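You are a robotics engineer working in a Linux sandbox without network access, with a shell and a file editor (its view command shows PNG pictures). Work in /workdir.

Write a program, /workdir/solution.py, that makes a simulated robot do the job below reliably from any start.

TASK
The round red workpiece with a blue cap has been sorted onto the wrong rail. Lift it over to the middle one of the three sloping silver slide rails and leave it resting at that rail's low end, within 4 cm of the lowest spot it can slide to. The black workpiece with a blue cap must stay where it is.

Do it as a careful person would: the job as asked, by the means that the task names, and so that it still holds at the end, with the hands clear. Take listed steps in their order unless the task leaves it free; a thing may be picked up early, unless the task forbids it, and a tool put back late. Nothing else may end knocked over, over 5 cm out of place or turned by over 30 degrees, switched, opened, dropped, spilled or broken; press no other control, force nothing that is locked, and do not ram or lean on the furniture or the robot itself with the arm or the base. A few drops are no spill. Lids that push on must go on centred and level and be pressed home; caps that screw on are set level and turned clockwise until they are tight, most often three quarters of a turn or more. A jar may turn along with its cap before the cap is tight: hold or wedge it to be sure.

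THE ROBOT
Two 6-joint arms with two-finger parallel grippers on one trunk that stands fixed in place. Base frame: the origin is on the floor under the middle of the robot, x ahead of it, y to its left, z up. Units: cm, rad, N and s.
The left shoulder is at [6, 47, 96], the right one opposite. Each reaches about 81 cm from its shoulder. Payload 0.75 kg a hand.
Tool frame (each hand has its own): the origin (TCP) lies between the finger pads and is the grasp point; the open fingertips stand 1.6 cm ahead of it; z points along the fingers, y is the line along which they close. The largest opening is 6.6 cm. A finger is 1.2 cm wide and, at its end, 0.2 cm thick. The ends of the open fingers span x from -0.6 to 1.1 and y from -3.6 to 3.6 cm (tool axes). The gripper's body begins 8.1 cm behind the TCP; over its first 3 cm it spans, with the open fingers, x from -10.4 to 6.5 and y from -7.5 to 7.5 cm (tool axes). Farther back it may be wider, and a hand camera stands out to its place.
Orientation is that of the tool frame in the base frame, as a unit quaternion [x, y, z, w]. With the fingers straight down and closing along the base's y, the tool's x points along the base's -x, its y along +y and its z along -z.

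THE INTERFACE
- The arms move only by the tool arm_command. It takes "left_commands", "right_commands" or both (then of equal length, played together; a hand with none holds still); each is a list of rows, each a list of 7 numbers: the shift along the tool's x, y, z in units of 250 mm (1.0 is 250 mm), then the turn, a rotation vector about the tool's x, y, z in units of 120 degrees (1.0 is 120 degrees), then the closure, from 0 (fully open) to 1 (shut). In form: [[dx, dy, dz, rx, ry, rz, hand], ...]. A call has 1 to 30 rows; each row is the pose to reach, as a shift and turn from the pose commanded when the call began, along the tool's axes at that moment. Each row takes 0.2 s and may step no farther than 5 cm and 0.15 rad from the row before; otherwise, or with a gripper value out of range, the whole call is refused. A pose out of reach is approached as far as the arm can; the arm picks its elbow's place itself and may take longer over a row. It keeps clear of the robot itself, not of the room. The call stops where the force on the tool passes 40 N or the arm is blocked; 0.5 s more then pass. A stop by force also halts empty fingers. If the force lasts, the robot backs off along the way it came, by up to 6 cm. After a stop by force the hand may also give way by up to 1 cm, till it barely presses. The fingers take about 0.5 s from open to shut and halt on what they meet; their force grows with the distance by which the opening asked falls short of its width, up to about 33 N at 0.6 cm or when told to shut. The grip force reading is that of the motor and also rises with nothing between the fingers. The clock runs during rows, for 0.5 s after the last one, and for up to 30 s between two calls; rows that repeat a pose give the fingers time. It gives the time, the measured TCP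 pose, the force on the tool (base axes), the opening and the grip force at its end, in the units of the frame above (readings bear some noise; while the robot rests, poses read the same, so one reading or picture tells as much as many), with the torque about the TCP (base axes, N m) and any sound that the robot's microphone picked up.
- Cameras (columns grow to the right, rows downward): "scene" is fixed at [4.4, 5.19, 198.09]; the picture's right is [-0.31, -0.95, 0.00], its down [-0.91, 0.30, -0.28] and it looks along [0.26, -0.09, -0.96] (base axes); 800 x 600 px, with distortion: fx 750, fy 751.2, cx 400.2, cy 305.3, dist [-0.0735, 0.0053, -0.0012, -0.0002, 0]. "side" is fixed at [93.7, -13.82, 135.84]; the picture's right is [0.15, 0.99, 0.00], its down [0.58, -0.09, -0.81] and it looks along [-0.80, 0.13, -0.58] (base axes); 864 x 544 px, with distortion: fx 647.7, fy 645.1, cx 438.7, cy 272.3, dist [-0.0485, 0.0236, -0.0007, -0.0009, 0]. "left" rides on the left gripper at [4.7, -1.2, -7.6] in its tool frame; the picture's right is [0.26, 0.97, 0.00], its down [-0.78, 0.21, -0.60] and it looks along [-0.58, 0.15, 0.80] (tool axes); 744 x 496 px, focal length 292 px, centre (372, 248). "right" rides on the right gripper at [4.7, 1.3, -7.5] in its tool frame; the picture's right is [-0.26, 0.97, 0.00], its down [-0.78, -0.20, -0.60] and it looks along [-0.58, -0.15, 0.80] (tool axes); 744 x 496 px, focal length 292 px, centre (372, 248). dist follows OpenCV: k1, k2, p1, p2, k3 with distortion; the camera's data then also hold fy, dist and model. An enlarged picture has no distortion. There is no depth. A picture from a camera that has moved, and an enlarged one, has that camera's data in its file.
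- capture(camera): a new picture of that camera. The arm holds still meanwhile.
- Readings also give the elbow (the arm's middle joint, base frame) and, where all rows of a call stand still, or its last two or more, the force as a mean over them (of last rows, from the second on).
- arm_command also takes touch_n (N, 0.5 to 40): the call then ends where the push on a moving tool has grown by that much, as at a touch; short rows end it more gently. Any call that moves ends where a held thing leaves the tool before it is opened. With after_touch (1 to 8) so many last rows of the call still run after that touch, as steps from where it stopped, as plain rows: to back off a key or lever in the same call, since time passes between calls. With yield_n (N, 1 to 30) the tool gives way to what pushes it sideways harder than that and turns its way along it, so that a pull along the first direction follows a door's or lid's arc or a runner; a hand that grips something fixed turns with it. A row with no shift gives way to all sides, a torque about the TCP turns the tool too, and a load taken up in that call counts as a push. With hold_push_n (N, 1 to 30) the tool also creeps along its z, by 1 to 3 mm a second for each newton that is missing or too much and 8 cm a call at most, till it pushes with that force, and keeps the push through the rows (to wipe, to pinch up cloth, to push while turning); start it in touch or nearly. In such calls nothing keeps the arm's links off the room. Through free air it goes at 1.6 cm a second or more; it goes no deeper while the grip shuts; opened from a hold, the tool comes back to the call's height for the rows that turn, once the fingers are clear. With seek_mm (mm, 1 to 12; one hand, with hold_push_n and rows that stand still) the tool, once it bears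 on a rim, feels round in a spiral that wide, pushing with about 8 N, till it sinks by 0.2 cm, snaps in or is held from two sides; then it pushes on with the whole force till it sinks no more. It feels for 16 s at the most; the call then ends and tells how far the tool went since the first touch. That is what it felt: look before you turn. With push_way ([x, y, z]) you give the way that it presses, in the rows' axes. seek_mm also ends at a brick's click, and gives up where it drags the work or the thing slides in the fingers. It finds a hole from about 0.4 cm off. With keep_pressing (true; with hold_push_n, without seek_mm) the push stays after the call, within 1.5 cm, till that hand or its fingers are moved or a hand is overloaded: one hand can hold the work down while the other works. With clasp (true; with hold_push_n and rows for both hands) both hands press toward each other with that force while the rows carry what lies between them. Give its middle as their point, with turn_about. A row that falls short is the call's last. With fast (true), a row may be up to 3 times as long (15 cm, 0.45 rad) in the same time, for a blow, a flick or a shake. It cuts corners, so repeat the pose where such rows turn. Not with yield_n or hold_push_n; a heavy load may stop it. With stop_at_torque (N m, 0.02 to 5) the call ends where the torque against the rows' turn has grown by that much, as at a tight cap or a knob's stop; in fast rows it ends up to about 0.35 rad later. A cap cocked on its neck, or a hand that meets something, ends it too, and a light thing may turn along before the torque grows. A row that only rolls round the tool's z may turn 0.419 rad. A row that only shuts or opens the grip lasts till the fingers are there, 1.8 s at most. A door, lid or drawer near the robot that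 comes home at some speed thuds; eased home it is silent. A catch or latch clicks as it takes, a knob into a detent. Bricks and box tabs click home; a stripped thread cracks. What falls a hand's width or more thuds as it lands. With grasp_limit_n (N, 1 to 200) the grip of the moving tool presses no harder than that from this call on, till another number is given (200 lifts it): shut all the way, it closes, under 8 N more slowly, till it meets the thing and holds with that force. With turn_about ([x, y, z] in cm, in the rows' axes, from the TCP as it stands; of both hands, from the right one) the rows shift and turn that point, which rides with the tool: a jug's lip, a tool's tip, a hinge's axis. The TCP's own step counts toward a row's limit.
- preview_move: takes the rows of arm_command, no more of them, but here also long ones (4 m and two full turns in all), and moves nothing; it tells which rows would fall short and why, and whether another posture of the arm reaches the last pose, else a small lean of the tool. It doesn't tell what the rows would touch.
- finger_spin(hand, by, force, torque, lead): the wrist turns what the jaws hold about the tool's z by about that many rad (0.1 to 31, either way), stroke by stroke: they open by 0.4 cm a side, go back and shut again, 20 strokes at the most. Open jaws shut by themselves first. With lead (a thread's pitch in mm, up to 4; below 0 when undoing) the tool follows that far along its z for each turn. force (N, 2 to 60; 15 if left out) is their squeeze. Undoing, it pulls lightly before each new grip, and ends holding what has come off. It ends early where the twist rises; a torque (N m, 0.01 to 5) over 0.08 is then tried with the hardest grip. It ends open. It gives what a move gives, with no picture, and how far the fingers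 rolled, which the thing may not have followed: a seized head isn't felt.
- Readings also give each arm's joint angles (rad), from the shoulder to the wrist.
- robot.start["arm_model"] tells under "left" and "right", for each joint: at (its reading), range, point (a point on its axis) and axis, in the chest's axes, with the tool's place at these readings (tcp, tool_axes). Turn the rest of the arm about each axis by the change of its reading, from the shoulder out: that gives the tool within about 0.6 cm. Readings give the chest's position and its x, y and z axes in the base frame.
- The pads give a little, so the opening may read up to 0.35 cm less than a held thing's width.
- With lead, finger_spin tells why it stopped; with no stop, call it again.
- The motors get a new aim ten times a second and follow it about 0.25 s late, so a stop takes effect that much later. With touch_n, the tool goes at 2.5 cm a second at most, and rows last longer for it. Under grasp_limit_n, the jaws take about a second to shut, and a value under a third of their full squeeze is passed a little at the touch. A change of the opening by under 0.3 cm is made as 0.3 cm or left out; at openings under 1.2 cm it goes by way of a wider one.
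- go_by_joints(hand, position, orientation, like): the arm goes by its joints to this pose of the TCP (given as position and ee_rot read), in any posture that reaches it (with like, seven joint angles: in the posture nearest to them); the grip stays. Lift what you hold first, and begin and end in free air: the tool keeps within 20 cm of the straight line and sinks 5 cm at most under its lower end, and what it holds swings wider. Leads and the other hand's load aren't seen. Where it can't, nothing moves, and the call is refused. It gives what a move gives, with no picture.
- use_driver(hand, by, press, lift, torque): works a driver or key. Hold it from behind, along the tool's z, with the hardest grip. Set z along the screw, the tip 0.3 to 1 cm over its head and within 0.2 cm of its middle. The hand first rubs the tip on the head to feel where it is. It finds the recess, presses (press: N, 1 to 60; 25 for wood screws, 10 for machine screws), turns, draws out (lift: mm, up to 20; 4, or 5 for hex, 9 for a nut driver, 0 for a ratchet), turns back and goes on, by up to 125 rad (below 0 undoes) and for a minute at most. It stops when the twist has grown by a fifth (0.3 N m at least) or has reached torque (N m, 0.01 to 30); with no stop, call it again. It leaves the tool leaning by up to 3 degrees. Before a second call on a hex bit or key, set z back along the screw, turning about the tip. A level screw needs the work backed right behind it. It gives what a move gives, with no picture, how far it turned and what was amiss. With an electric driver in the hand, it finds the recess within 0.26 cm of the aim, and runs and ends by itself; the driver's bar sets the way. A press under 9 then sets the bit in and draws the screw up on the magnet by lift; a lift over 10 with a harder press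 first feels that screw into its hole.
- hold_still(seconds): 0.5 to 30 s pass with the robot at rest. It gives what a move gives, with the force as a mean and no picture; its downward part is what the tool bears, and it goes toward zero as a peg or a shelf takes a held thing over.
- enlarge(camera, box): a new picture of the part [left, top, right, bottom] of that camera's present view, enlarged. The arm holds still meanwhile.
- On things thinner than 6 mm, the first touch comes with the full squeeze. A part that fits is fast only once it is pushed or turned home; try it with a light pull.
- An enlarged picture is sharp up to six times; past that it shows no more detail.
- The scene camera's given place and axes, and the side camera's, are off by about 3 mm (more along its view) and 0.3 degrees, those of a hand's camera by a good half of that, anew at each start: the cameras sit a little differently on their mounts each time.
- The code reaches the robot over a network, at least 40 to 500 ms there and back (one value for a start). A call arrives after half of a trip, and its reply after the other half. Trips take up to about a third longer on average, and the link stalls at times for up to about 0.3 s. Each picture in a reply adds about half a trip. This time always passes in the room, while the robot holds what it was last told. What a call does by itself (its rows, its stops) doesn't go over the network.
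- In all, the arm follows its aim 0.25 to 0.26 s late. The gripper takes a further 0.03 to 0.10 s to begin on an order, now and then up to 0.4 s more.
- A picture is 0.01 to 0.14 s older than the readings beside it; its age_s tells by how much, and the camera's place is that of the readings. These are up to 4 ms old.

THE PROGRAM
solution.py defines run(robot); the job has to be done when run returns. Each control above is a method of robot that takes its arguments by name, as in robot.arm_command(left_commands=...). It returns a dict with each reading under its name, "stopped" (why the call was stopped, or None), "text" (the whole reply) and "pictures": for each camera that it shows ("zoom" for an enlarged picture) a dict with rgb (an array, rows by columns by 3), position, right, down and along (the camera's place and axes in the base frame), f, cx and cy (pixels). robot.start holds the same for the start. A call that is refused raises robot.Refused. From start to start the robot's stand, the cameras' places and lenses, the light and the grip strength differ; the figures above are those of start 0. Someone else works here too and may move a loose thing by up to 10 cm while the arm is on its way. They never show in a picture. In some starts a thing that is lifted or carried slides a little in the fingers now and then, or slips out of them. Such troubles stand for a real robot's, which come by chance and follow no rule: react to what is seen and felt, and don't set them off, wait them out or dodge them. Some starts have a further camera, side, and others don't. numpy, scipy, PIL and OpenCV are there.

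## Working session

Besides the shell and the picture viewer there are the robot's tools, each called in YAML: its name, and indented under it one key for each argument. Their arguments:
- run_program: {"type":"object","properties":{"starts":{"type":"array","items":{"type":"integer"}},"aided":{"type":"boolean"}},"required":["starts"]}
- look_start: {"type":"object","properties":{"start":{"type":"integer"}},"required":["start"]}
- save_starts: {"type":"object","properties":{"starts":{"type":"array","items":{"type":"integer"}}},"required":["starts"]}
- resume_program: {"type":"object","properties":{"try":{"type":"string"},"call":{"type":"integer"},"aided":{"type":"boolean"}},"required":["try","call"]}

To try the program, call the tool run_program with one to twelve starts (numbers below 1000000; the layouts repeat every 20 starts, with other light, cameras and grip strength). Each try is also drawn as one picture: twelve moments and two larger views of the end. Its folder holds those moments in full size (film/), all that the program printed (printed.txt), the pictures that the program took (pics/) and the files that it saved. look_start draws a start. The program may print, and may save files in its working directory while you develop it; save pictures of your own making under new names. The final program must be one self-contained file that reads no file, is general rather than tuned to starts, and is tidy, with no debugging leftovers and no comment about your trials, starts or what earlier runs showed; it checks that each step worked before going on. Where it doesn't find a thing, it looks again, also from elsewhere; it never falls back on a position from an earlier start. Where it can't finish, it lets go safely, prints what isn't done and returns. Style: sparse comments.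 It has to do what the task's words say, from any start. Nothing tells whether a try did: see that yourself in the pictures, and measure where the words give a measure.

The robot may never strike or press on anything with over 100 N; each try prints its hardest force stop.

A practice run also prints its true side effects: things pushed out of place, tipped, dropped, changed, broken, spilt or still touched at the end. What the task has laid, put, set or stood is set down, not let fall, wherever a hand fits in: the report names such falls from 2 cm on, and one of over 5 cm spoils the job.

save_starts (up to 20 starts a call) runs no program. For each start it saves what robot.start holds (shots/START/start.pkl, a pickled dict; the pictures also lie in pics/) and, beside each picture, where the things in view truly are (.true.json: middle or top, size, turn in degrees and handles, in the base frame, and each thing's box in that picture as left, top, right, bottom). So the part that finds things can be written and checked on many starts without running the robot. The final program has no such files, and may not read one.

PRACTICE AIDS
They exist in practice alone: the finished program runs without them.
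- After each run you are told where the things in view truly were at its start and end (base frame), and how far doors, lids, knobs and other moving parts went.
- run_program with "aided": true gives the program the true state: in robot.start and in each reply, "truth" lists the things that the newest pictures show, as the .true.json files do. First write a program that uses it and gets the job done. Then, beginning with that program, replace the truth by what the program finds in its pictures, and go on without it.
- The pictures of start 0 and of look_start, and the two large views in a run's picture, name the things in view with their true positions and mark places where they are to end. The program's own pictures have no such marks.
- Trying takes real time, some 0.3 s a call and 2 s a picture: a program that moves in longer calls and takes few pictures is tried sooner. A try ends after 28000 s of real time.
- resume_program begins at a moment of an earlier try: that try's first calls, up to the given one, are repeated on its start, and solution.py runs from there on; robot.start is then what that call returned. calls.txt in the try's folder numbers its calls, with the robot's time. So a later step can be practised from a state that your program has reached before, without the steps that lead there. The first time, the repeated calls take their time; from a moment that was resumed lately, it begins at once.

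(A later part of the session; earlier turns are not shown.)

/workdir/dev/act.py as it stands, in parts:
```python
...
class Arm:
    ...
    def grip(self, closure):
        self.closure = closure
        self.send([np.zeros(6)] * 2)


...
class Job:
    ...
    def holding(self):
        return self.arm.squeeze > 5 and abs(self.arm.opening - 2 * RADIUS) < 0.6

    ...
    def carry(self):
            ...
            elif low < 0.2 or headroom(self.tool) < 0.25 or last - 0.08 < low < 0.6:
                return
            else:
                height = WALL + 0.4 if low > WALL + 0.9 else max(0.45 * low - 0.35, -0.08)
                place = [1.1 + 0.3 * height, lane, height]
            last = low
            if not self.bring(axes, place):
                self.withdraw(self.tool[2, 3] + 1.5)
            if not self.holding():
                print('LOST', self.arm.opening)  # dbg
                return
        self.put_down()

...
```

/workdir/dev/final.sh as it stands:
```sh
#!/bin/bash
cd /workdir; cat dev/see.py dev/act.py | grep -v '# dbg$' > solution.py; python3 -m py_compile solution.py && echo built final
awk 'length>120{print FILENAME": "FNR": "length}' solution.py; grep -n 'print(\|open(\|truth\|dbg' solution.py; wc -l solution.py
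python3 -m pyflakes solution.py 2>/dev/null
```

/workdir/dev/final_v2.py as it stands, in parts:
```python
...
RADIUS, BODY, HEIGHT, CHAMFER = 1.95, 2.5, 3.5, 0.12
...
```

```bash
cd /workdir; cat dev/replay.py | head -60; for s in 119 121 122 123; do echo == $s; awk '{printf "%s | ", substr($0,1,60)} END{print ""}' runs/019_start$s/calls.txt | cut -c1-2600; done
```

```text
import sys, pickle, copy, io, contextlib, time, numpy as np
exec(open('/workdir/dev/see.py').read()); exec(open('/workdir/dev/act.py').read())
np.set_printoptions(precision=2, suppress=True, linewidth=200)
def load(d):
    log=pickle.load(open(d+'/log.pkl','rb'))
    for n,kw,r in log:
        for p in r.get('pictures',{}).values():
            if p['rgb'].ndim<3: p['rgb']=cv2.imdecode(p['rgb'],1)
    return log
class Fake:
    Refused=RuntimeError
    def __init__(s,log): s.log=log; s.start=log[0][2]; s.i=0
    def capture(s,camera): return s.log[s.i][2]
def quiet(f,*a,**k):
    with contextlib.redirect_stdout(io.StringIO()): return f(*a,**k)
def draw(view,rails,name=None,piece=None):
    im=view.rgb[...,::-1].astype(np.uint8).copy()
    if rails is not None:
        at,_=edge_pixels(view,rails); g=view.grey()
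        for p,v in zip(at,sample(g,at)): cv2.circle(im,(int(p[0]*4),int(p[1]*4)),5,(0,255,0) if v>.99 else (0,0,255),-1,cv2.LINE_AA,2)
    if piece is not None:
        for p in view.pixel(apply(piece,rings((RADIUS,0),(RADIUS,BODY),(RADIUS,HEIGHT))))[::4]: cv2.circle(im,(int(p[0]*4),int(p[1]*4)),3,(0,255,255),-1,cv2.LINE_AA,2)
    if name: cv2.imwrite(name,im)
    return im
def looks(d):
    """yields (index, job, previous tool) before each hand picture; rails are set from the fixed camera"""
    log=load(d); rob=Fake(log); job=Job(rob); job.arm=job.arms['right']; first=True; prev=None
    for i,(n,kw,r) in enumerate(log):
        rob.i=i
        if n=='arm_command' and 'right_commands' in kw: job.arm.reading=r
        if n=='capture' and kw['camera']!='right': job.rails=search_rails(View(r['pictures'][kw['camera']]))[1]
        if n=='capture' and kw['camera']=='right':
            yield i,job,prev
            prev=job.arm.tool
== 119
1 1.3 s arm_command | 2 2.6 s arm_command | 3 2.8 s capture | 4 6.5 s arm_command | 5 8.7 s arm_command | 6 8.8 s capture | 7 11.8 s arm_command | 8 12.0 s capture | 9 13.9 s arm_command | 10 14.1 s capture | 11 15.9 s arm_command | 12 16.1 s capture | 13 18.2 s arm_command | 14 18.4 s capture | 15 19.9 s arm_command | 16 20.1 s capture | 17 22.1 s arm_command | 18 22.3 s capture | 19 24.8 s arm_command | 20 26.1 s arm_command | 21 27.6 s arm_command | 22 28.7 s arm_command | 23 30.7 s arm_command | 24 31.0 s capture | 25 32.8 s arm_command | 26 33.0 s capture | 27 34.7 s arm_command | 28 34.9 s capture | 29 36.5 s arm_command | 30 36.7 s capture | 31 38.2 s arm_command | 32 38.4 s capture | 33 40.4 s arm_command | 34 40.6 s capture | 35 42.4 s arm_command | 36 42.6 s capture | 37 44.3 s arm_command | 38 44.5 s capture | 39 46.2 s arm_command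 | 40 46.4 s capture | 41 48.1 s arm_command | 42 48.3 s capture | 43 49.8 s arm_command | 44 50.0 s capture | 45 51.5 s arm_command | 46 53.2 s arm_command | 47 54.9 s arm_command | 48 55.1 s capture | 49 56.4 s arm_command | 50 58.4 s arm_command | 
== 121
1 1.7 s arm_command | 2 2.8 s arm_command | 3 3.0 s capture | 4 7.1 s arm_command | 5 9.2 s arm_command | 6 9.5 s capture | 7 12.2 s arm_command | 8 12.5 s capture | 9 14.2 s arm_command | 10 14.4 s capture | 11 16.3 s arm_command | 12 16.5 s capture | 13 18.4 s arm_command | 14 18.6 s capture | 15 20.4 s arm_command | 16 20.6 s capture | 17 22.3 s arm_command | 18 22.6 s capture | 19 24.5 s arm_command | 20 24.7 s capture | 21 26.2 s arm_command | 22 26.5 s capture | 23 28.5 s arm_command | 24 28.8 s capture | 25 30.5 s arm_command | 26 30.8 s capture | 27 32.5 s arm_command | 28 32.7 s capture | 29 34.4 s arm_command | 30 34.7 s capture | 31 36.5 s arm_command | 32 36.7 s capture | 33 38.2 s arm_command | 34 38.4 s capture | 35 40.0 s arm_command | 36 41.7 s arm_command | 37 43.3 s arm_command | 38 43.5 s capture | 39 44.9 s arm_command | 40 46.8 s arm_command | 
== 122
1 1.7 s arm_command | 2 2.0 s capture | 3 6.2 s arm_command | 4 8.3 s arm_command | 5 8.6 s capture | 6 11.6 s arm_command | 7 11.9 s capture | 8 13.9 s arm_command | 9 14.3 s capture | 10 16.5 s arm_command | 11 16.9 s capture | 12 18.9 s arm_command | 13 19.3 s capture | 14 21.1 s arm_command | 15 21.5 s capture | 16 23.7 s arm_command | 17 24.0 s capture | 18 26.5 s arm_command | 19 28.0 s arm_command | 20 30.0 s arm_command | 21 31.5 s arm_command | 22 33.5 s arm_command | 23 33.8 s capture | 24 35.7 s arm_command | 25 36.1 s capture | 26 38.1 s arm_command | 27 38.4 s capture | 28 40.3 s arm_command | 29 40.6 s capture | 30 42.3 s arm_command |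 31 42.6 s capture | 32 44.8 s arm_command | 33 45.2 s capture | 34 47.0 s arm_command | 35 47.3 s capture | 36 49.2 s arm_command | 37 49.5 s capture | 38 51.4 s arm_command | 39 51.7 s capture | 40 53.6 s arm_command | 41 54.0 s capture | 42 55.5 s arm_command | 43 55.8 s capture | 44 57.9 s arm_command | 45 59.7 s arm_command | 46 61.6 s arm_command | 47 62.0 s capture | 48 63.6 s arm_command | 49 65.4 s arm_command | 
== 123
1 1.9 s arm_command | 2 3.6 s arm_command | 3 3.9 s capture | 4 7.9 s arm_command | 5 9.9 s arm_command | 6 10.3 s capture | 7 13.4 s arm_command | 8 13.7 s capture | 9 15.8 s arm_command | 10 16.1 s capture | 11 18.3 s arm_command | 12 18.6 s capture | 13 20.7 s arm_command | 14 21.0 s capture | 15 22.7 s arm_command | 16 23.0 s capture | 17 25.2 s arm_command | 18 25.6 s capture | 19 28.1 s arm_command | 20 29.5 s arm_command | 21 31.1 s arm_command | 22 32.4 s arm_command | 23 34.4 s arm_command | 24 34.8 s capture | 25 36.7 s arm_command | 26 37.0 s capture | 27 39.1 s arm_command | 28 39.4 s capture | 29 41.2 s arm_command | 30 41.6 s capture | 31 43.4 s arm_command | 32 43.8 s capture | 33 46.0 s arm_command | 34 46.3 s capture | 35 48.1 s arm_command | 36 48.5 s capture | 37 50.4 s arm_command | 38 52.8 s arm_command | 39 54.5 s arm_command | 40 56.5 s arm_command | 41 56.8 s capture | 42 58.4 s arm_command | 43 60.4 s arm_command | 
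```

View /workdir/runs/019_start122/film.png

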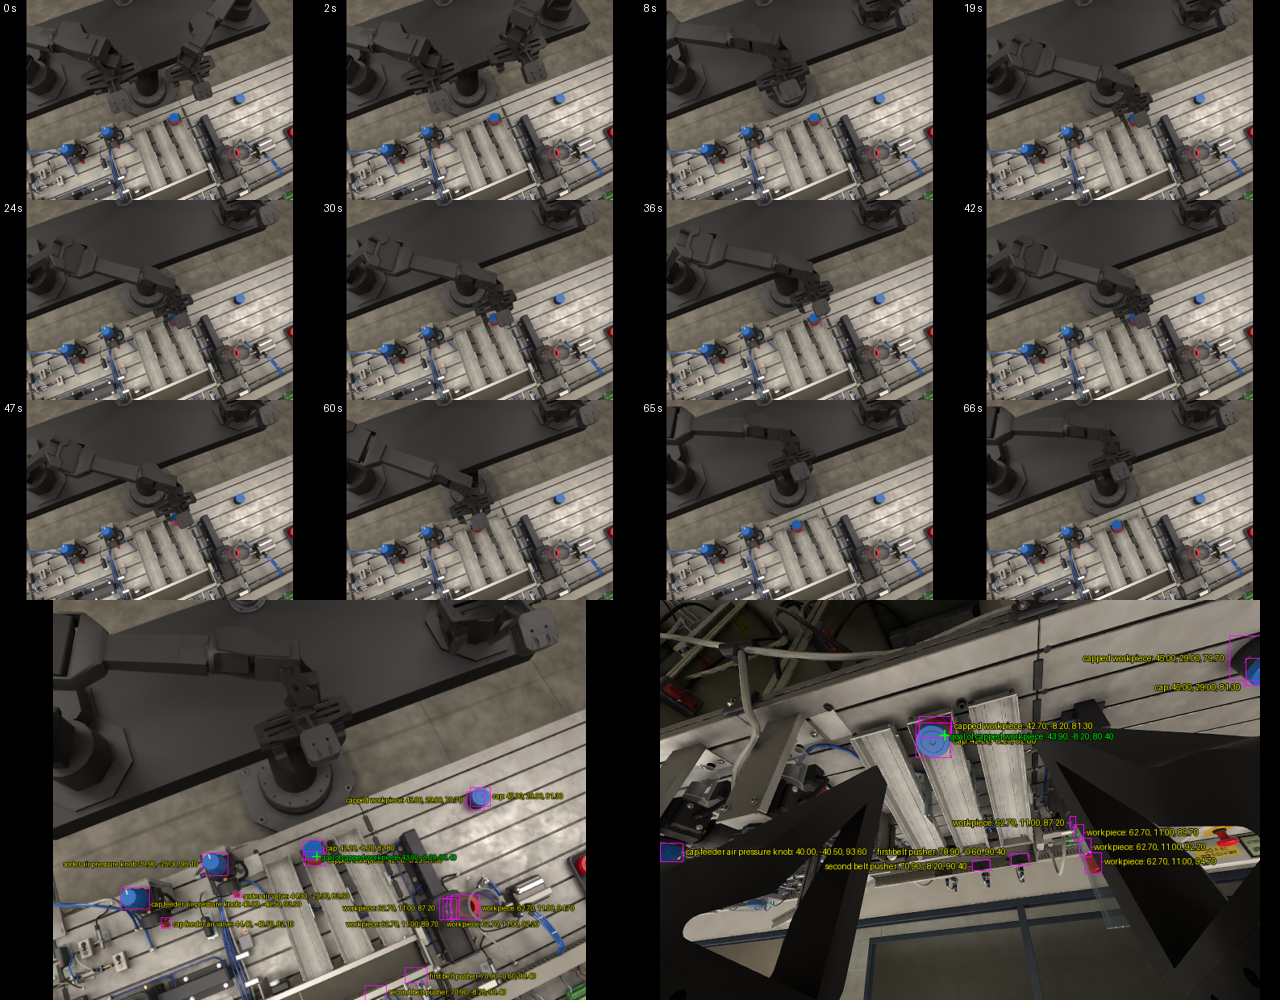

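```bash
cd /workdir; ls runs/019_start123/pics | grep png | tr '\n' ' '; python3 - <<'E'
import cv2,glob,numpy as np
rows=[]
for s,sel in ((119,slice(5,11)),(122,slice(5,11)),(123,slice(5,11)),(123,slice(10,16))):
    fs=sorted(f for f in glob.glob(f'runs/019_start{s}/pics/*right.png') if '000_' not in f)[sel]
    ims=[]
    for f in fs:
        im=cv2.resize(cv2.imread(f)[:400,120:620],(300,240)); cv2.putText(im,f'{s} '+f.split('/')[-1][:3],(4,18),0,0.6,(0,255,255),2); ims.append(im)
    ims+= [np.zeros((240,300,3),np.uint8)]*(6-len(ims)); rows.append(np.hstack(ims))
cv2.imwrite('dev/m0.jpg',np.vstack(rows))
E
cat > solution.py <<'E'
def run(robot):
    s = robot.start
    print(s.get('stopped'), s.get('sound'), s['right_gripper_width'], s['right_position'])
E
```

```text
000_left.png 000_right.png 000_scene.png 000_side.png 003_scene.png 007_right.png 009_right.png 012_right.png 014_right.png 016_right.png 019_right.png 021_right.png 029_right.png 031_right.png 033_right.png 036_right.png 038_right.png 040_right.png 043_right.png 049_right.png 
```

View /workdir/dev/m0.jpg

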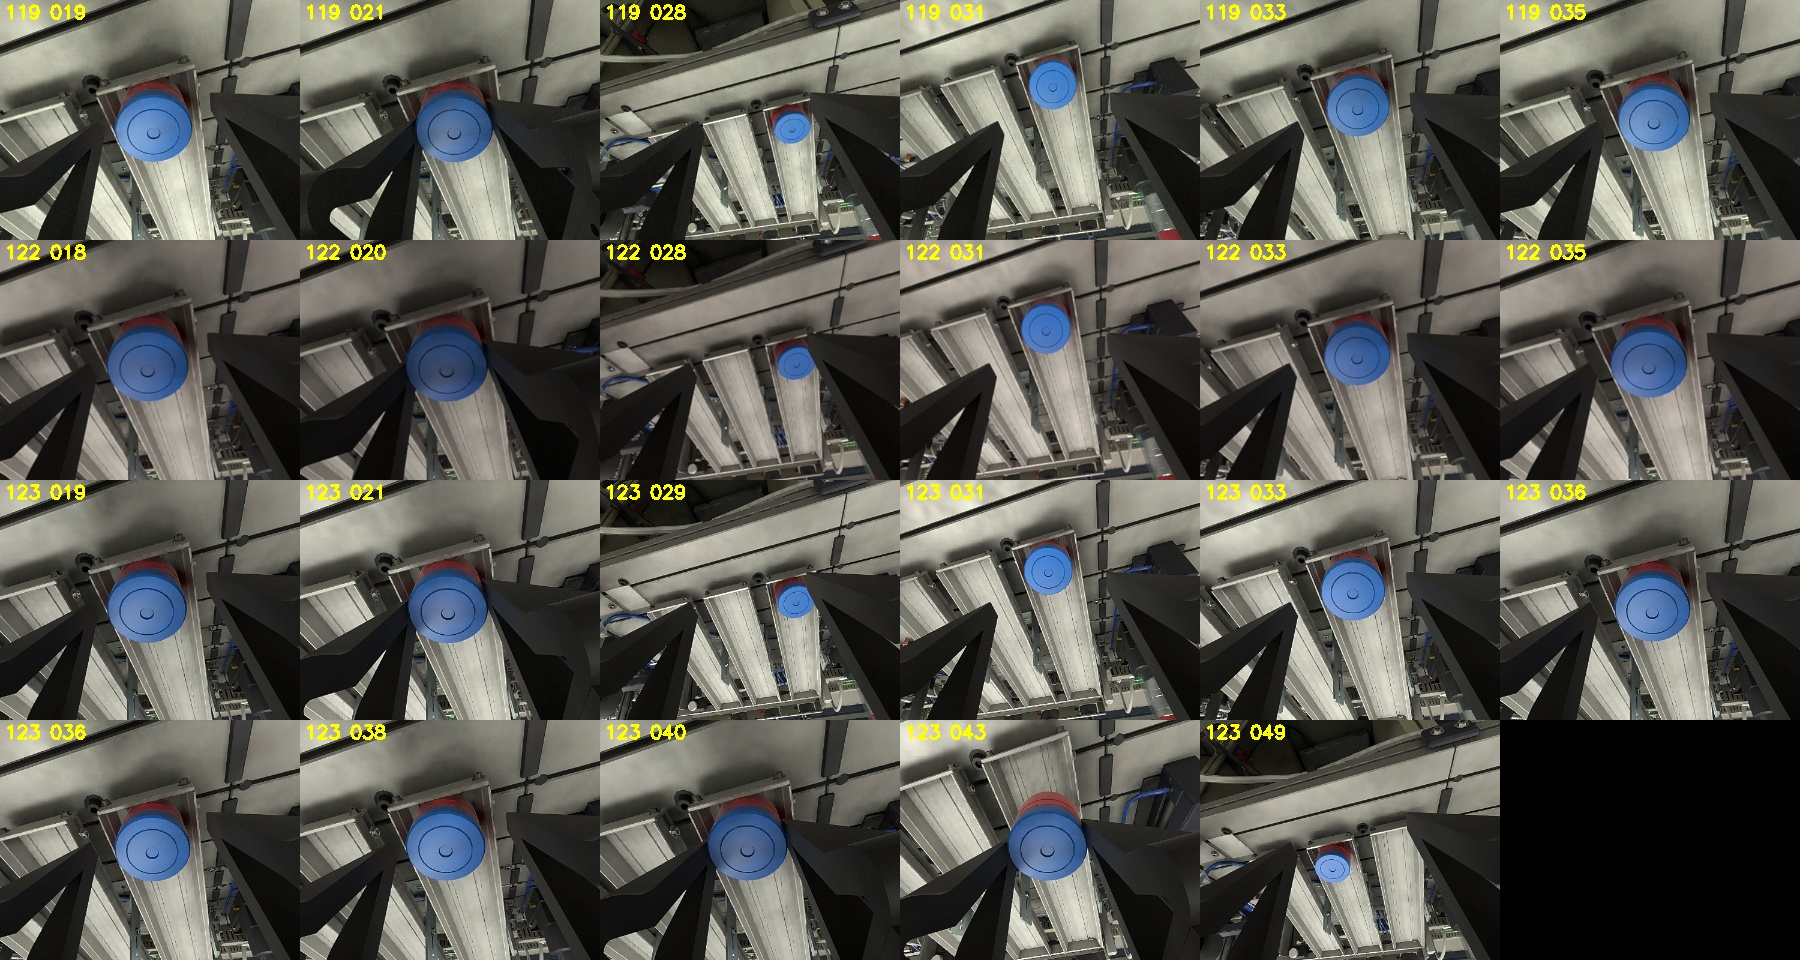

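resume_program:
  try: "019_start123"
  call: 37

```text
start 123: the program ran to its end; ended at 51 s after 0 calls; force stops 0; side effects: none; picture: runs/020_start123/film.png
truly, at the start (base frame, cm): capped workpiece middle [37.8, -0.6, 81.3], turned -90.0 degrees; second slide rail top [47.4, -8.2, 83.6], turned -90.0 degrees; sorter air pressure knob middle [34.9, -25.3, 95.1], turned to 1440.0 degrees (shut 0.0, open 2400.0); cap middle [37.2, -0.6, 82.8], turned -90.0 degrees; sorter air valve middle [39.3, -25.3, 83.6], turned to 90.0 degrees (shut 0.0, open 90.0); workpiece magazine pusher middle [50.5, 11.0, 82.2], slid to 0.0 (shut 0.0, open 8.0); cap feeder air pressure knob middle [35.0, -40.5, 93.6], turned to 1440.0 degrees (shut 0.0, open 2400.0); workpiece middle [57.7, 11.0, 94.7], turned 25.0 degrees; workpiece middle [57.7, 11.0, 92.2], turned 2.0 degrees; workpiece middle [57.7, 11.0, 89.7], turned -21.0 degrees; workpiece middle [57.7, 11.0, 87.2], turned -44.0 degrees; cap middle [40.0, 29.0, 81.3], turned -90.0 degrees; workpiece middle [57.7, 11.0, 82.2], turned -90.0 degrees; capped workpiece middle [40.0, 29.0, 79.7], turned -90.0 degrees; cap feeder air valve middle [39.4, -40.5, 82.1], turned to 90.0 degrees (shut 0.0, open 90.0); third belt pusher middle [65.9, -15.9, 90.4], slid to 0.0 (shut 0.0, open 6.2)
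truly, at the end (base frame, cm): capped workpiece middle [37.7, -8.2, 81.3], turned -94.0 degrees; second slide rail top [47.4, -8.2, 83.6], turned -90.0 degrees; cap middle [37.2, -8.2, 82.8], turned -94.0 degrees; sorter air valve middle [39.3, -25.3, 83.6], turned to 90.0 degrees (shut 0.0, open 90.0); sorter air pressure knob middle [34.9, -25.3, 95.1], turned to 1440.0 degrees (shut 0.0, open 2400.0); workpiece magazine pusher middle [50.5, 11.0, 82.2], slid to 0.0 (shut 0.0, open 8.0); workpiece middle [57.7, 11.0, 87.2], turned -44.0 degrees; workpiece middle [57.7, 11.0, 89.7], turned -21.0 degrees; workpiece middle [57.7, 11.0, 92.2], turned 2.0 degrees; second belt pusher middle [65.9, -8.2, 90.4], slid to 0.0 (shut 0.0, open 6.2); workpiece middle [57.7, 11.0, 82.2], turned -90.0 degrees; workpiece middle [57.7, 11.0, 94.7], turned 25.0 degrees; third belt pusher middle [65.9, -15.9, 90.4], slid to 0.0 (shut 0.0, open 6.2); first belt pusher middle [65.9, -0.6, 90.4], slid to 0.0 (shut 0.0, open 6.2); cap feeder air valve middle [39.4, -40.5, 82.1], turned to 90.0 degrees (shut 0.0, open 90.0); cap middle [40.0, 29.0, 81.3], turned -90.0 degrees
truly, parts that move: sorter air pressure knob turns from 0 (shut) to 2400 (open) degrees: 1440 at the start, 1440 to 1440 on the way, 1440 at the end; sorter air valve turns from 0 (shut) to 90 (open) degrees: 90 at the start, 90 to 90 on the way, 90 at the end; workpiece magazine pusher slides from 0 (shut) to 80 (open) mm: 0 at the start, 0 to 0 on the way, 0 at the end; cap feeder air pressure knob turns from 0 (shut) to 2400 (open) degrees: 1440 at the start, 1440 to 1440 on the way, 1440 at the end; cap feeder air valve turns from 0 (shut) to 90 (open) degrees: 90 at the start, 90 to 90 on the way, 90 at the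 end; third belt pusher slides from 0 (shut) to 62 (open) mm: 0 at the start, 0 to 0 on the way, 0 at the end; second belt pusher slides from 0 (shut) to 62 (open) mm: 0 at the start, 0 to 0 on the way, 0 at the end; first belt pusher slides from 0 (shut) to 62 (open) mm: 0 at the start, 0 to 0 on the way, 0 at the end
None None 3.98 [37.83, -8.59, 87.46]
```

resume_program:
  try: "019_start119"
  call: 19

```text
start 119: the program ran to its end; ended at 25 s after 0 calls; force stops 0; side effects: none; picture: runs/021_start119/film.png
truly, at the start (base frame, cm): capped workpiece middle [42.8, -0.6, 81.3], turned -90.0 degrees; second slide rail top [52.3, -8.2, 83.6], turned -90.0 degrees; sorter air pressure knob middle [39.9, -25.3, 95.1], turned to 1440.0 degrees (shut 0.0, open 2400.0); cap feeder air pressure knob middle [40.0, -40.5, 93.6], turned to 1440.0 degrees (shut 0.0, open 2400.0); sorter air valve middle [44.3, -25.3, 83.6], turned to 90.0 degrees (shut 0.0, open 90.0); cap middle [42.2, -0.6, 82.8], turned -90.0 degrees; cap feeder air valve middle [44.4, -40.5, 82.1], turned to 90.0 degrees (shut 0.0, open 90.0); cap middle [45.0, 29.0, 81.3], turned -90.0 degrees; workpiece middle [62.7, 11.0, 94.7], turned 25.0 degrees; workpiece middle [62.7, 11.0, 92.2], turned 2.0 degrees; capped workpiece middle [45.0, 29.0, 79.7], turned -90.0 degrees; workpiece middle [62.7, 11.0, 89.7], turned -21.0 degrees; workpiece middle [62.7, 11.0, 87.2], turned -44.0 degrees; workpiece middle [62.7, 11.0, 82.2], turned -90.0 degrees; third belt pusher middle [70.9, -15.9, 90.4], slid to 0.0 (shut 0.0, open 6.2); cap middle [57.8, -48.5, 88.1], turned -5.0 degrees
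truly, at the end (base frame, cm): capped workpiece middle [42.8, -0.6, 81.3], turned -89.0 degrees; second slide rail top [52.3, -8.2, 83.6], turned -90.0 degrees; cap middle [42.2, -0.6, 82.8], turned -89.0 degrees; workpiece magazine pusher middle [55.5, 11.0, 82.2], slid to 0.0 (shut 0.0, open 8.0); workpiece middle [62.7, 11.0, 87.2], turned -44.0 degrees; workpiece middle [62.7, 11.0, 89.7], turned -21.0 degrees; workpiece middle [62.7, 11.0, 92.2], turned 2.0 degrees; workpiece middle [62.7, 11.0, 82.2], turned -90.0 degrees; workpiece middle [62.7, 11.0, 94.7], turned 25.0 degrees; sorter air valve middle [44.3, -25.3, 83.6], turned to 90.0 degrees (shut 0.0, open 90.0); sorter air pressure knob middle [39.9, -25.3, 95.1], turned to 1440.0 degrees (shut 0.0, open 2400.0); first belt pusher middle [70.9, -0.6, 90.4], slid to 0.0 (shut 0.0, open 6.2); second belt pusher middle [70.9, -8.2, 90.4], slid to 0.0 (shut 0.0, open 6.2); cap middle [45.0, 29.0, 81.3], turned -90.0 degrees; capped workpiece middle [45.0, 29.0, 79.7], turned -90.0 degrees; third belt pusher middle [70.9, -15.9, 90.4], slid to 0.0 (shut 0.0, open 6.2)
truly, parts that move: sorter air pressure knob turns from 0 (shut) to 2400 (open) degrees: 1440 at the start, 1440 to 1440 on the way, 1440 at the end; cap feeder air pressure knob turns from 0 (shut) to 2400 (open) degrees: 1440 at the start, 1440 to 1440 on the way, 1440 at the end; sorter air valve turns from 0 (shut) to 90 (open) degrees: 90 at the start, 90 to 90 on the way, 90 at the end; cap feeder air valve turns from 0 (shut) to 90 (open) degrees: 90 at the start, 90 to 90 on the way, 90 at the end; third belt pusher slides from 0 (shut) to 62 (open) mm: 0 at the start, 0 to 0 on the way, 0 at the end; second belt pusher slides from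 0 (shut) to 62 (open) mm: 0 at the start, 0 to 0 on the way, 0 at the end; first belt pusher slides from 0 (shut) to 62 (open) mm: 0 at the start, 0 to 0 on the way, 0 at the end; workpiece magazine pusher slides from 0 (shut) to 80 (open) mm: 0 at the start, 0 to 0 on the way, 0 at the end
stopped in row 4 (right hand): the held thing left the tool; the commanded pose is now the measured one None 0.0 [43.49, -0.67, 87.15]
```

resume_program:
  try: "019_start122"
  call: 18

```text
start 122: the program ran to its end; ended at 27 s after 0 calls; force stops 0; side effects: none; picture: runs/022_start122/film.png
truly, at the start (base frame, cm): capped workpiece middle [42.8, -0.6, 81.3], turned -90.0 degrees; second slide rail top [52.3, -8.2, 83.6], turned -90.0 degrees; sorter air pressure knob middle [39.9, -25.3, 95.1], turned to 1440.0 degrees (shut 0.0, open 2400.0); cap middle [42.2, -0.6, 82.8], turned -90.0 degrees; workpiece magazine pusher middle [55.5, 11.0, 82.2], slid to 0.0 (shut 0.0, open 8.0); workpiece middle [62.7, 11.0, 94.7], turned 25.0 degrees; workpiece middle [62.7, 11.0, 92.2], turned 2.0 degrees; sorter air valve middle [44.3, -25.3, 83.6], turned to 90.0 degrees (shut 0.0, open 90.0); workpiece middle [62.7, 11.0, 89.7], turned -21.0 degrees; cap middle [45.0, 29.0, 81.3], turned -90.0 degrees; cap feeder air pressure knob middle [40.0, -40.5, 93.6], turned to 1440.0 degrees (shut 0.0, open 2400.0); workpiece middle [62.7, 11.0, 87.2], turned -44.0 degrees; capped workpiece middle [45.0, 29.0, 79.7], turned -90.0 degrees; first belt pusher middle [70.9, -0.6, 90.4], slid to 0.0 (shut 0.0, open 6.2); cap feeder air valve middle [44.4, -40.5, 82.1], turned to 90.0 degrees (shut 0.0, open 90.0); second belt pusher middle [70.9, -8.2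, 90.4], slid to 0.0 (shut 0.0, open 6.2)
truly, at the end (base frame, cm): capped workpiece middle [42.7, -0.6, 81.3], turned -96.0 degrees; second slide rail top [52.3, -8.2, 83.6], turned -90.0 degrees; cap middle [42.2, -0.6, 82.8], turned -96.0 degrees; workpiece magazine pusher middle [55.5, 11.0, 82.2], slid to 0.0 (shut 0.0, open 8.0); workpiece middle [62.7, 11.0, 87.2], turned -44.0 degrees; workpiece middle [62.7, 11.0, 89.7], turned -21.0 degrees; workpiece middle [62.7, 11.0, 92.2], turned 2.0 degrees; workpiece middle [62.7, 11.0, 94.7], turned 25.0 degrees; sorter air valve middle [44.3, -25.3, 83.6], turned to 90.0 degrees (shut 0.0, open 90.0); sorter air pressure knob middle [39.9, -25.3, 95.1], turned to 1440.0 degrees (shut 0.0, open 2400.0); first belt pusher middle [70.9, -0.6, 90.4], slid to 0.0 (shut 0.0, open 6.2); second belt pusher middle [70.9, -8.2, 90.4], slid to 0.0 (shut 0.0, open 6.2); cap middle [45.0, 29.0, 81.3], turned -90.0 degrees; capped workpiece middle [45.0, 29.0, 79.7], turned -90.0 degrees; third belt pusher middle [70.9, -15.9, 90.4], slid to 0.0 (shut 0.0, open 6.2); cap feeder air valve middle [44.4, -40.5, 82.1], turned to 90.0 degrees (shut 0.0, open 90.0)
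truly, parts that move: sorter air pressure knob turns from 0 (shut) to 2400 (open) degrees: 1440 at the start, 1440 to 1440 on the way, 1440 at the end; workpiece magazine pusher slides from 0 (shut) to 80 (open) mm: 0 at the start, 0 to 0 on the way, 0 at the end; sorter air valve turns from 0 (shut) to 90 (open) degrees: 90 at the start, 90 to 90 on the way, 90 at the end; cap feeder air pressure knob turns from 0 (shut) to 2400 (open) degrees: 1440 at the start, 1440 to 1440 on the way, 1440 at the end; first belt pusher slides from 0 (shut) to 62 (open) mm: 0 at the start, 0 to 0 on the way, 0 at the end; cap feeder air valve turns from 0 (shut) to 90 (open) degrees: 90 at the start, 90 to 90 on the way, 90 at the end; second belt pusher slides from 0 (shut) to 62 (open) mm: 0 at the start, 0 to 0 on the way, 0 at the end; third belt pusher slides from 0 (shut) to 62 (open) mm: 0 at the start, 0 to 0 on the way, 0 at the end
stopped in row 4 (right hand): the held thing left the tool; the commanded pose is now the measured one None 0.0 [43.37, -0.74, 87.25]
```

```bash
cd /workdir; cp dev/final_v2.py solution.py; wc -l solution.py
```

```text
721 solution.py
```

```bash
cd /workdir; python3 - <<'E'
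a=open('dev/act.py').read()
old='''            if not self.holding():
                print('LOST', self.arm.opening)  # dbg
'''
new='''            if not self.holding() and self.arm.opening > RADIUS:  # the grip has eased, but may not be empty
                print('TIGHTEN', self.arm.opening, self.arm.squeeze)  # dbg
                self.arm.grip(1.0)
'''+old
assert a.count(old)==1
open('dev/act.py','w').write(a.replace(old,new))
E
dev/final.sh; cp solution.py dev/final_v3.py; diff dev/final_v2.py solution.py; grep -n '#' solution.py
```

```text
built final
717:        print('The red workpiece rests at the low end of the middle rail.')
719:        print(f'Not done: {reason}.')
723:        print(f'The hand is not clear: {reason}.')
723 solution.py
668a669,670
>             if not self.holding() and self.arm.opening > RADIUS:  # the grip has eased, but may not be empty
>                 self.arm.grip(1.0)
6:# Part sizes in cm. Rail frame: origin on the middle rail's floor at its low
7:# end, x up the slope, y across the rails, z out of the floor.
101:EDGE_GLOW = 0.6  # px by which blur widens the thin bright wall tops
195:            if ends < 6:  # only the end plates tell the place along the rails
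293:# Workpiece frame: origin in the middle of its foot, z toward the cap.
386:    GIVE = np.array([4.0, 7.0, 3.6]) * 1e-3  # rad per N m
392:        self.friction = np.array([[0.4, 4.0, 2.4], [-0.4, -2.2, -1.9]])  # N m, turning back and forth
450:# Tool axes in the rail frame: fingers square to the rails' floor, closing across the rails.
453:PAD = np.array([0.3, 0, 1.05])  # where the pads take the workpiece's axis, tool frame
608:        if self.arm.opening > 2 * RADIUS + 0.6:  # the fingertips caught the walls
669:            if not self.holding() and self.arm.opening > RADIUS:  # the grip has eased, but may not be empty
```

run_program:
  starts: [124,125,126,127,128,129,130,131,132,133,134,135]

```text
start 124: the program ran to its end; ended at 35 s after 34 calls; force stops 0; side effects: none; picture: runs/023_start124/film.png
truly, at the start (base frame, cm): capped workpiece middle [47.8, -0.6, 81.3], turned -90.0 degrees; second slide rail top [57.3, -8.2, 83.6], turned -90.0 degrees; sorter air pressure knob middle [44.9, -25.3, 95.1], turned to 1440.0 degrees (shut 0.0, open 2400.0); cap middle [47.2, -0.6, 82.8], turned -90.0 degrees; cap middle [50.0, 29.0, 81.3], turned -90.0 degrees; cap feeder air pressure knob middle [45.0, -40.5, 93.6], turned to 1440.0 degrees (shut 0.0, open 2400.0); sorter air valve middle [49.3, -25.3, 83.6], turned to 90.0 degrees (shut 0.0, open 90.0); capped workpiece middle [50.0, 29.0, 79.7], turned -90.0 degrees; workpiece middle [67.7, 11.0, 94.7], turned 25.0 degrees; workpiece middle [67.7, 11.0, 92.2], turned 2.0 degrees; workpiece middle [67.7, 11.0, 89.7], turned -21.0 degrees; workpiece middle [67.7, 11.0, 87.2], turned -44.0 degrees; cap feeder air valve middle [49.4, -40.5, 82.1], turned to 90.0 degrees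 (shut 0.0, open 90.0)
truly, at the end (base frame, cm): capped workpiece middle [47.8, -8.2, 81.3], turned -89.0 degrees; second slide rail top [57.3, -8.2, 83.6], turned -90.0 degrees; cap middle [47.2, -8.2, 82.8], turned -89.0 degrees; sorter air pressure knob middle [44.9, -25.3, 95.1], turned to 1440.0 degrees (shut 0.0, open 2400.0); sorter air valve middle [49.3, -25.3, 83.6], turned to 90.0 degrees (shut 0.0, open 90.0); workpiece middle [67.7, 11.0, 94.7], turned 25.0 degrees; workpiece middle [67.7, 11.0, 92.2], turned 2.0 degrees; workpiece middle [67.7, 11.0, 89.7], turned -21.0 degrees; workpiece middle [67.7, 11.0, 87.2], turned -44.0 degrees; cap feeder air pressure knob middle [45.0, -40.5, 93.6], turned to 1440.0 degrees (shut 0.0, open 2400.0); cap middle [50.0, 29.0, 81.3], turned -90.0 degrees; capped workpiece middle [50.0, 29.0, 79.7], turned -90.0 degrees; first belt pusher middle [75.9, -0.6, 90.4], slid to 0.0 (shut 0.0, open 6.2); second belt pusher middle [75.9, -8.2, 90.4], slid to 0.0 (shut 0.0, open 6.2); cap feeder air valve middle [49.4, -40.5, 82.1], turned to 90.0 degrees (shut 0.0, open 90.0); third belt pusher middle [75.9, -15.9, 90.4], slid to 0.0 (shut 0.0, open 6.2)
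truly, parts that move: sorter air pressure knob turns from 0 (shut) to 2400 (open) degrees: 1440 at the start, 1440 to 1440 on the way, 1440 at the end; cap feeder air pressure knob turns from 0 (shut) to 2400 (open) degrees: 1440 at the start, 1440 to 1440 on the way, 1440 at the end; sorter air valve turns from 0 (shut) to 90 (open) degrees: 90 at the start, 90 to 90 on the way, 90 at the end; cap feeder air valve turns from 0 (shut) to 90 (open) degrees: 90 at the start, 90 to 90 on the way, 90 at the end; second belt pusher slides from 0 (shut) to 62 (open) mm: 0 at the start, 0 to 0 on the way, 0 at the end; first belt pusher slides from 0 (shut) to 62 (open) mm: 0 at the start, 0 to 0 on the way, 0 at the end; third belt pusher slides from 0 (shut) to 62 (open) mm: 0 at the start, 0 to 0 on the way, 0 at the end; workpiece magazine pusher slides from 0 (shut) to 80 (open) mm: 0 at the start, 0 to 0 on the way, 0 at the end
The red workpiece rests at the low end of the middle rail.

start 125: the program ran to its end; ended at 39 s after 39 calls; force stops 0; side effects: none; picture: runs/023_start125/film.png
truly, at the start (base frame, cm): capped workpiece middle [42.8, -0.6, 81.3], turned -90.0 degrees; second slide rail top [52.4, -8.2, 83.6], turned -90.0 degrees; sorter air pressure knob middle [39.9, -25.3, 95.1], turned to 1440.0 degrees (shut 0.0, open 2400.0); cap middle [42.2, -0.6, 82.8], turned -90.0 degrees; workpiece magazine pusher middle [55.5, 11.0, 82.2], slid to 0.0 (shut 0.0, open 8.0); cap feeder air pressure knob middle [40.0, -40.5, 93.6], turned to 1440.0 degrees (shut 0.0, open 2400.0); workpiece middle [62.7, 11.0, 94.7], turned 25.0 degrees; cap middle [45.0, 29.0, 81.3], turned -90.0 degrees; workpiece middle [62.7, 11.0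, 92.2], turned 2.0 degrees; sorter air valve middle [44.3, -25.3, 83.6], turned to 90.0 degrees (shut 0.0, open 90.0); workpiece middle [62.7, 11.0, 89.7], turned -21.0 degrees; capped workpiece middle [45.0, 29.0, 79.7], turned -90.0 degrees; workpiece middle [62.7, 11.0, 87.2], turned -44.0 degrees; cap feeder air valve middle [44.4, -40.5, 82.1], turned to 90.0 degrees (shut 0.0, open 90.0); first belt pusher middle [70.9, -0.6, 90.4], slid to 0.0 (shut 0.0, open 6.2); second belt pusher middle [70.9, -8.2, 90.4], slid to 0.0 (shut 0.0, open 6.2)
truly, at the end (base frame, cm): capped workpiece middle [42.8, -8.1, 81.3], turned -91.0 degrees; second slide rail top [52.4, -8.2, 83.6], turned -90.0 degrees; cap middle [42.2, -8.1, 82.8], turned -91.0 degrees; sorter air pressure knob middle [39.9, -25.3, 95.1], turned to 1440.0 degrees (shut 0.0, open 2400.0); sorter air valve middle [44.3, -25.3, 83.6], turned to 90.0 degrees (shut 0.0, open 90.0); workpiece magazine pusher middle [55.5, 11.0, 82.2], slid to 0.0 (shut 0.0, open 8.0); cap middle [45.0, 29.0, 81.3], turned -90.0 degrees; capped workpiece middle [45.0, 29.0, 79.7], turned -90.0 degrees; workpiece middle [62.7, 11.0, 94.7], turned 25.0 degrees; workpiece middle [62.7, 11.0, 92.2], turned 2.0 degrees; workpiece middle [62.7, 11.0, 89.7], turned -21.0 degrees; cap feeder air pressure knob middle [40.0, -40.5, 93.6], turned to 1440.0 degrees (shut 0.0, open 2400.0); workpiece middle [62.7, 11.0, 87.2], turned -44.0 degrees; first belt pusher middle [70.9, -0.6, 90.4], slid to 0.0 (shut 0.0, open 6.2); second belt pusher middle [70.9, -8.2, 90.4], slid to 0.0 (shut 0.0, open 6.2); cap feeder air valve middle [44.4, -40.5, 82.1], turned to 90.0 degrees (shut 0.0, open 90.0)
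truly, parts that move: sorter air pressure knob turns from 0 (shut) to 2400 (open) degrees: 1440 at the start, 1440 to 1440 on the way, 1440 at the end; workpiece magazine pusher slides from 0 (shut) to 80 (open) mm: 0 at the start, 0 to 0 on the way, 0 at the end; cap feeder air pressure knob turns from 0 (shut) to 2400 (open) degrees: 1440 at the start, 1440 to 1440 on the way, 1440 at the end; sorter air valve turns from 0 (shut) to 90 (open) degrees: 90 at the start, 90 to 90 on the way, 90 at the end; cap feeder air valve turns from 0 (shut) to 90 (open) degrees: 90 at the start, 90 to 90 on the way, 90 at the end; first belt pusher slides from 0 (shut) to 62 (open) mm: 0 at the start, 0 to 0 on the way, 0 at the end; second belt pusher slides from 0 (shut) to 62 (open) mm: 0 at the start, 0 to 0 on the way, 0 at the end; cap magazine pusher slides from 0 (shut) to 80 (open) mm: 0 at the start, 0 to 0 on the way, 0 at the end
The red workpiece rests at the low end of the middle rail.

start 126: the program ran to its end; ended at 43 s after 34 calls; force stops 0; side effects: none; picture: runs/023_start126/film.png
truly, at the start (base frame, cm): capped workpiece middle [37.8, -0.6, 81.3], turned -90.0 degrees; second slide rail top [47.3, -8.2, 83.6], turned -90.0 degrees; sorter air pressure knob middle [34.9, -25.3, 95.1], turned to 1440.0 degrees (shut 0.0, open 2400.0); sorter air valve middle [39.3, -25.3, 83.6], turned to 90.0 degrees (shut 0.0, open 90.0); cap feeder air pressure knob middle [35.0, -40.5, 93.6], turned to 1440.0 degrees (shut 0.0, open 2400.0); cap middle [37.2, -0.6, 82.8], turned -90.0 degrees; workpiece middle [57.7, 11.0, 94.7], turned 25.0 degrees; workpiece middle [57.7, 11.0, 92.2], turned 2.0 degrees; workpiece magazine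 pusher middle [50.5, 11.0, 82.2], slid to 0.0 (shut 0.0, open 8.0); workpiece middle [57.7, 11.0, 89.7], turned -21.0 degrees; cap middle [40.0, 29.0, 81.3], turned -90.0 degrees; workpiece middle [57.7, 11.0, 87.2], turned -44.0 degrees; cap feeder air valve middle [39.4, -40.5, 82.1], turned to 90.0 degrees (shut 0.0, open 90.0); capped workpiece middle [40.0, 29.0, 79.7], turned -90.0 degrees; third belt pusher middle [65.9, -15.9, 90.4], slid to 0.0 (shut 0.0, open 6.2); second belt pusher middle [65.9, -8.2, 90.4], slid to 0.0 (shut 0.0, open 6.2)
truly, at the end (base frame, cm): capped workpiece middle [37.8, -8.2, 81.3], turned -88.0 degrees; second slide rail top [47.3, -8.2, 83.6], turned -90.0 degrees; cap middle [37.2, -8.2, 82.8], turned -88.0 degrees; sorter air pressure knob middle [34.9, -25.3, 95.1], turned to 1440.0 degrees (shut 0.0, open 2400.0); sorter air valve middle [39.3, -25.3, 83.6], turned to 90.0 degrees (shut 0.0, open 90.0); cap middle [40.0, 29.0, 81.3], turned -90.0 degrees; capped workpiece middle [40.0, 29.0, 79.7], turned -90.0 degrees; workpiece middle [57.7, 11.0, 94.7], turned 25.0 degrees; workpiece middle [57.7, 11.0, 92.2], turned 2.0 degrees; workpiece middle [57.7, 11.0, 89.7], turned -21.0 degrees; workpiece middle [57.7, 11.0, 87.2], turned -44.0 degrees; cap feeder air pressure knob middle [35.0, -40.5, 93.6], turned to 1440.0 degrees (shut 0.0, open 2400.0); second belt pusher middle [65.9, -8.2, 90.4], slid to 0.0 (shut 0.0, open 6.2); first belt pusher middle [65.9, -0.6, 90.4], slid to 0.0 (shut 0.0, open 6.2); cap feeder air valve middle [39.4, -40.5, 82.1], turned to 90.0 degrees (shut 0.0, open 90.0); third belt pusher middle [65.9, -15.9, 90.4], slid to 0.0 (shut 0.0, open 6.2)
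truly, parts that move: sorter air pressure knob turns from 0 (shut) to 2400 (open) degrees: 1440 at the start, 1440 to 1440 on the way, 1440 at the end; sorter air valve turns from 0 (shut) to 90 (open) degrees: 90 at the start, 90 to 90 on the way, 90 at the end; cap feeder air pressure knob turns from 0 (shut) to 2400 (open) degrees: 1440 at the start, 1440 to 1440 on the way, 1440 at the end; workpiece magazine pusher slides from 0 (shut) to 80 (open) mm: 0 at the start, 0 to 0 on the way, 0 at the end; cap feeder air valve turns from 0 (shut) to 90 (open) degrees: 90 at the start, 90 to 90 on the way, 90 at the end; third belt pusher slides from 0 (shut) to 62 (open) mm: 0 at the start, 0 to 0 on the way, 0 at the end; second belt pusher slides from 0 (shut) to 62 (open) mm: 0 at the start, 0 to 0 on the way, 0 at the end; first belt pusher slides from 0 (shut) to 62 (open) mm: 0 at the start, 0 to 0 on the way, 0 at the end
The red workpiece rests at the low end of the middle rail.

start 127: the program ran to its end; ended at 41 s after 34 calls; force stops 0; side effects: none; picture: runs/023_start127/film.png
truly, at the start (base frame, cm): capped workpiece middle [47.8, -0.6, 81.3], turned -90.0 degrees; second slide rail top [57.3, -8.2, 83.6], turned -90.0 degrees; sorter air pressure knob middle [44.9, -25.3, 95.1], turned to 1440.0 degrees (shut 0.0, open 2400.0); cap feeder air pressure knob middle [45.0, -40.5, 93.6], turned to 1440.0 degrees (shut 0.0, open 2400.0); sorter air valve middle [49.3, -25.3, 83.6], turned to 90.0 degrees (shut 0.0, open 90.0); cap middle [47.2, -0.6, 82.8], turned -90.0 degrees; cap middle [50.0, 29.0, 81.3], turned -90.0 degrees; capped workpiece middle [50.0, 29.0, 79.7], turned -90.0 degrees; cap feeder air valve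 middle [49.4, -40.5, 82.1], turned to 90.0 degrees (shut 0.0, open 90.0); workpiece magazine pusher middle [60.5, 11.0, 82.2], slid to 0.0 (shut 0.0, open 8.0); workpiece middle [67.7, 11.0, 94.7], turned 25.0 degrees; workpiece middle [67.7, 11.0, 92.2], turned 2.0 degrees; workpiece middle [67.7, 11.0, 89.7], turned -21.0 degrees; workpiece middle [67.7, 11.0, 87.2], turned -44.0 degrees; cap magazine pusher middle [62.8, -41.3, 81.6], slid to 0.0 (shut 0.0, open 8.0); cap middle [62.8, -48.5, 88.1], turned -5.0 degrees
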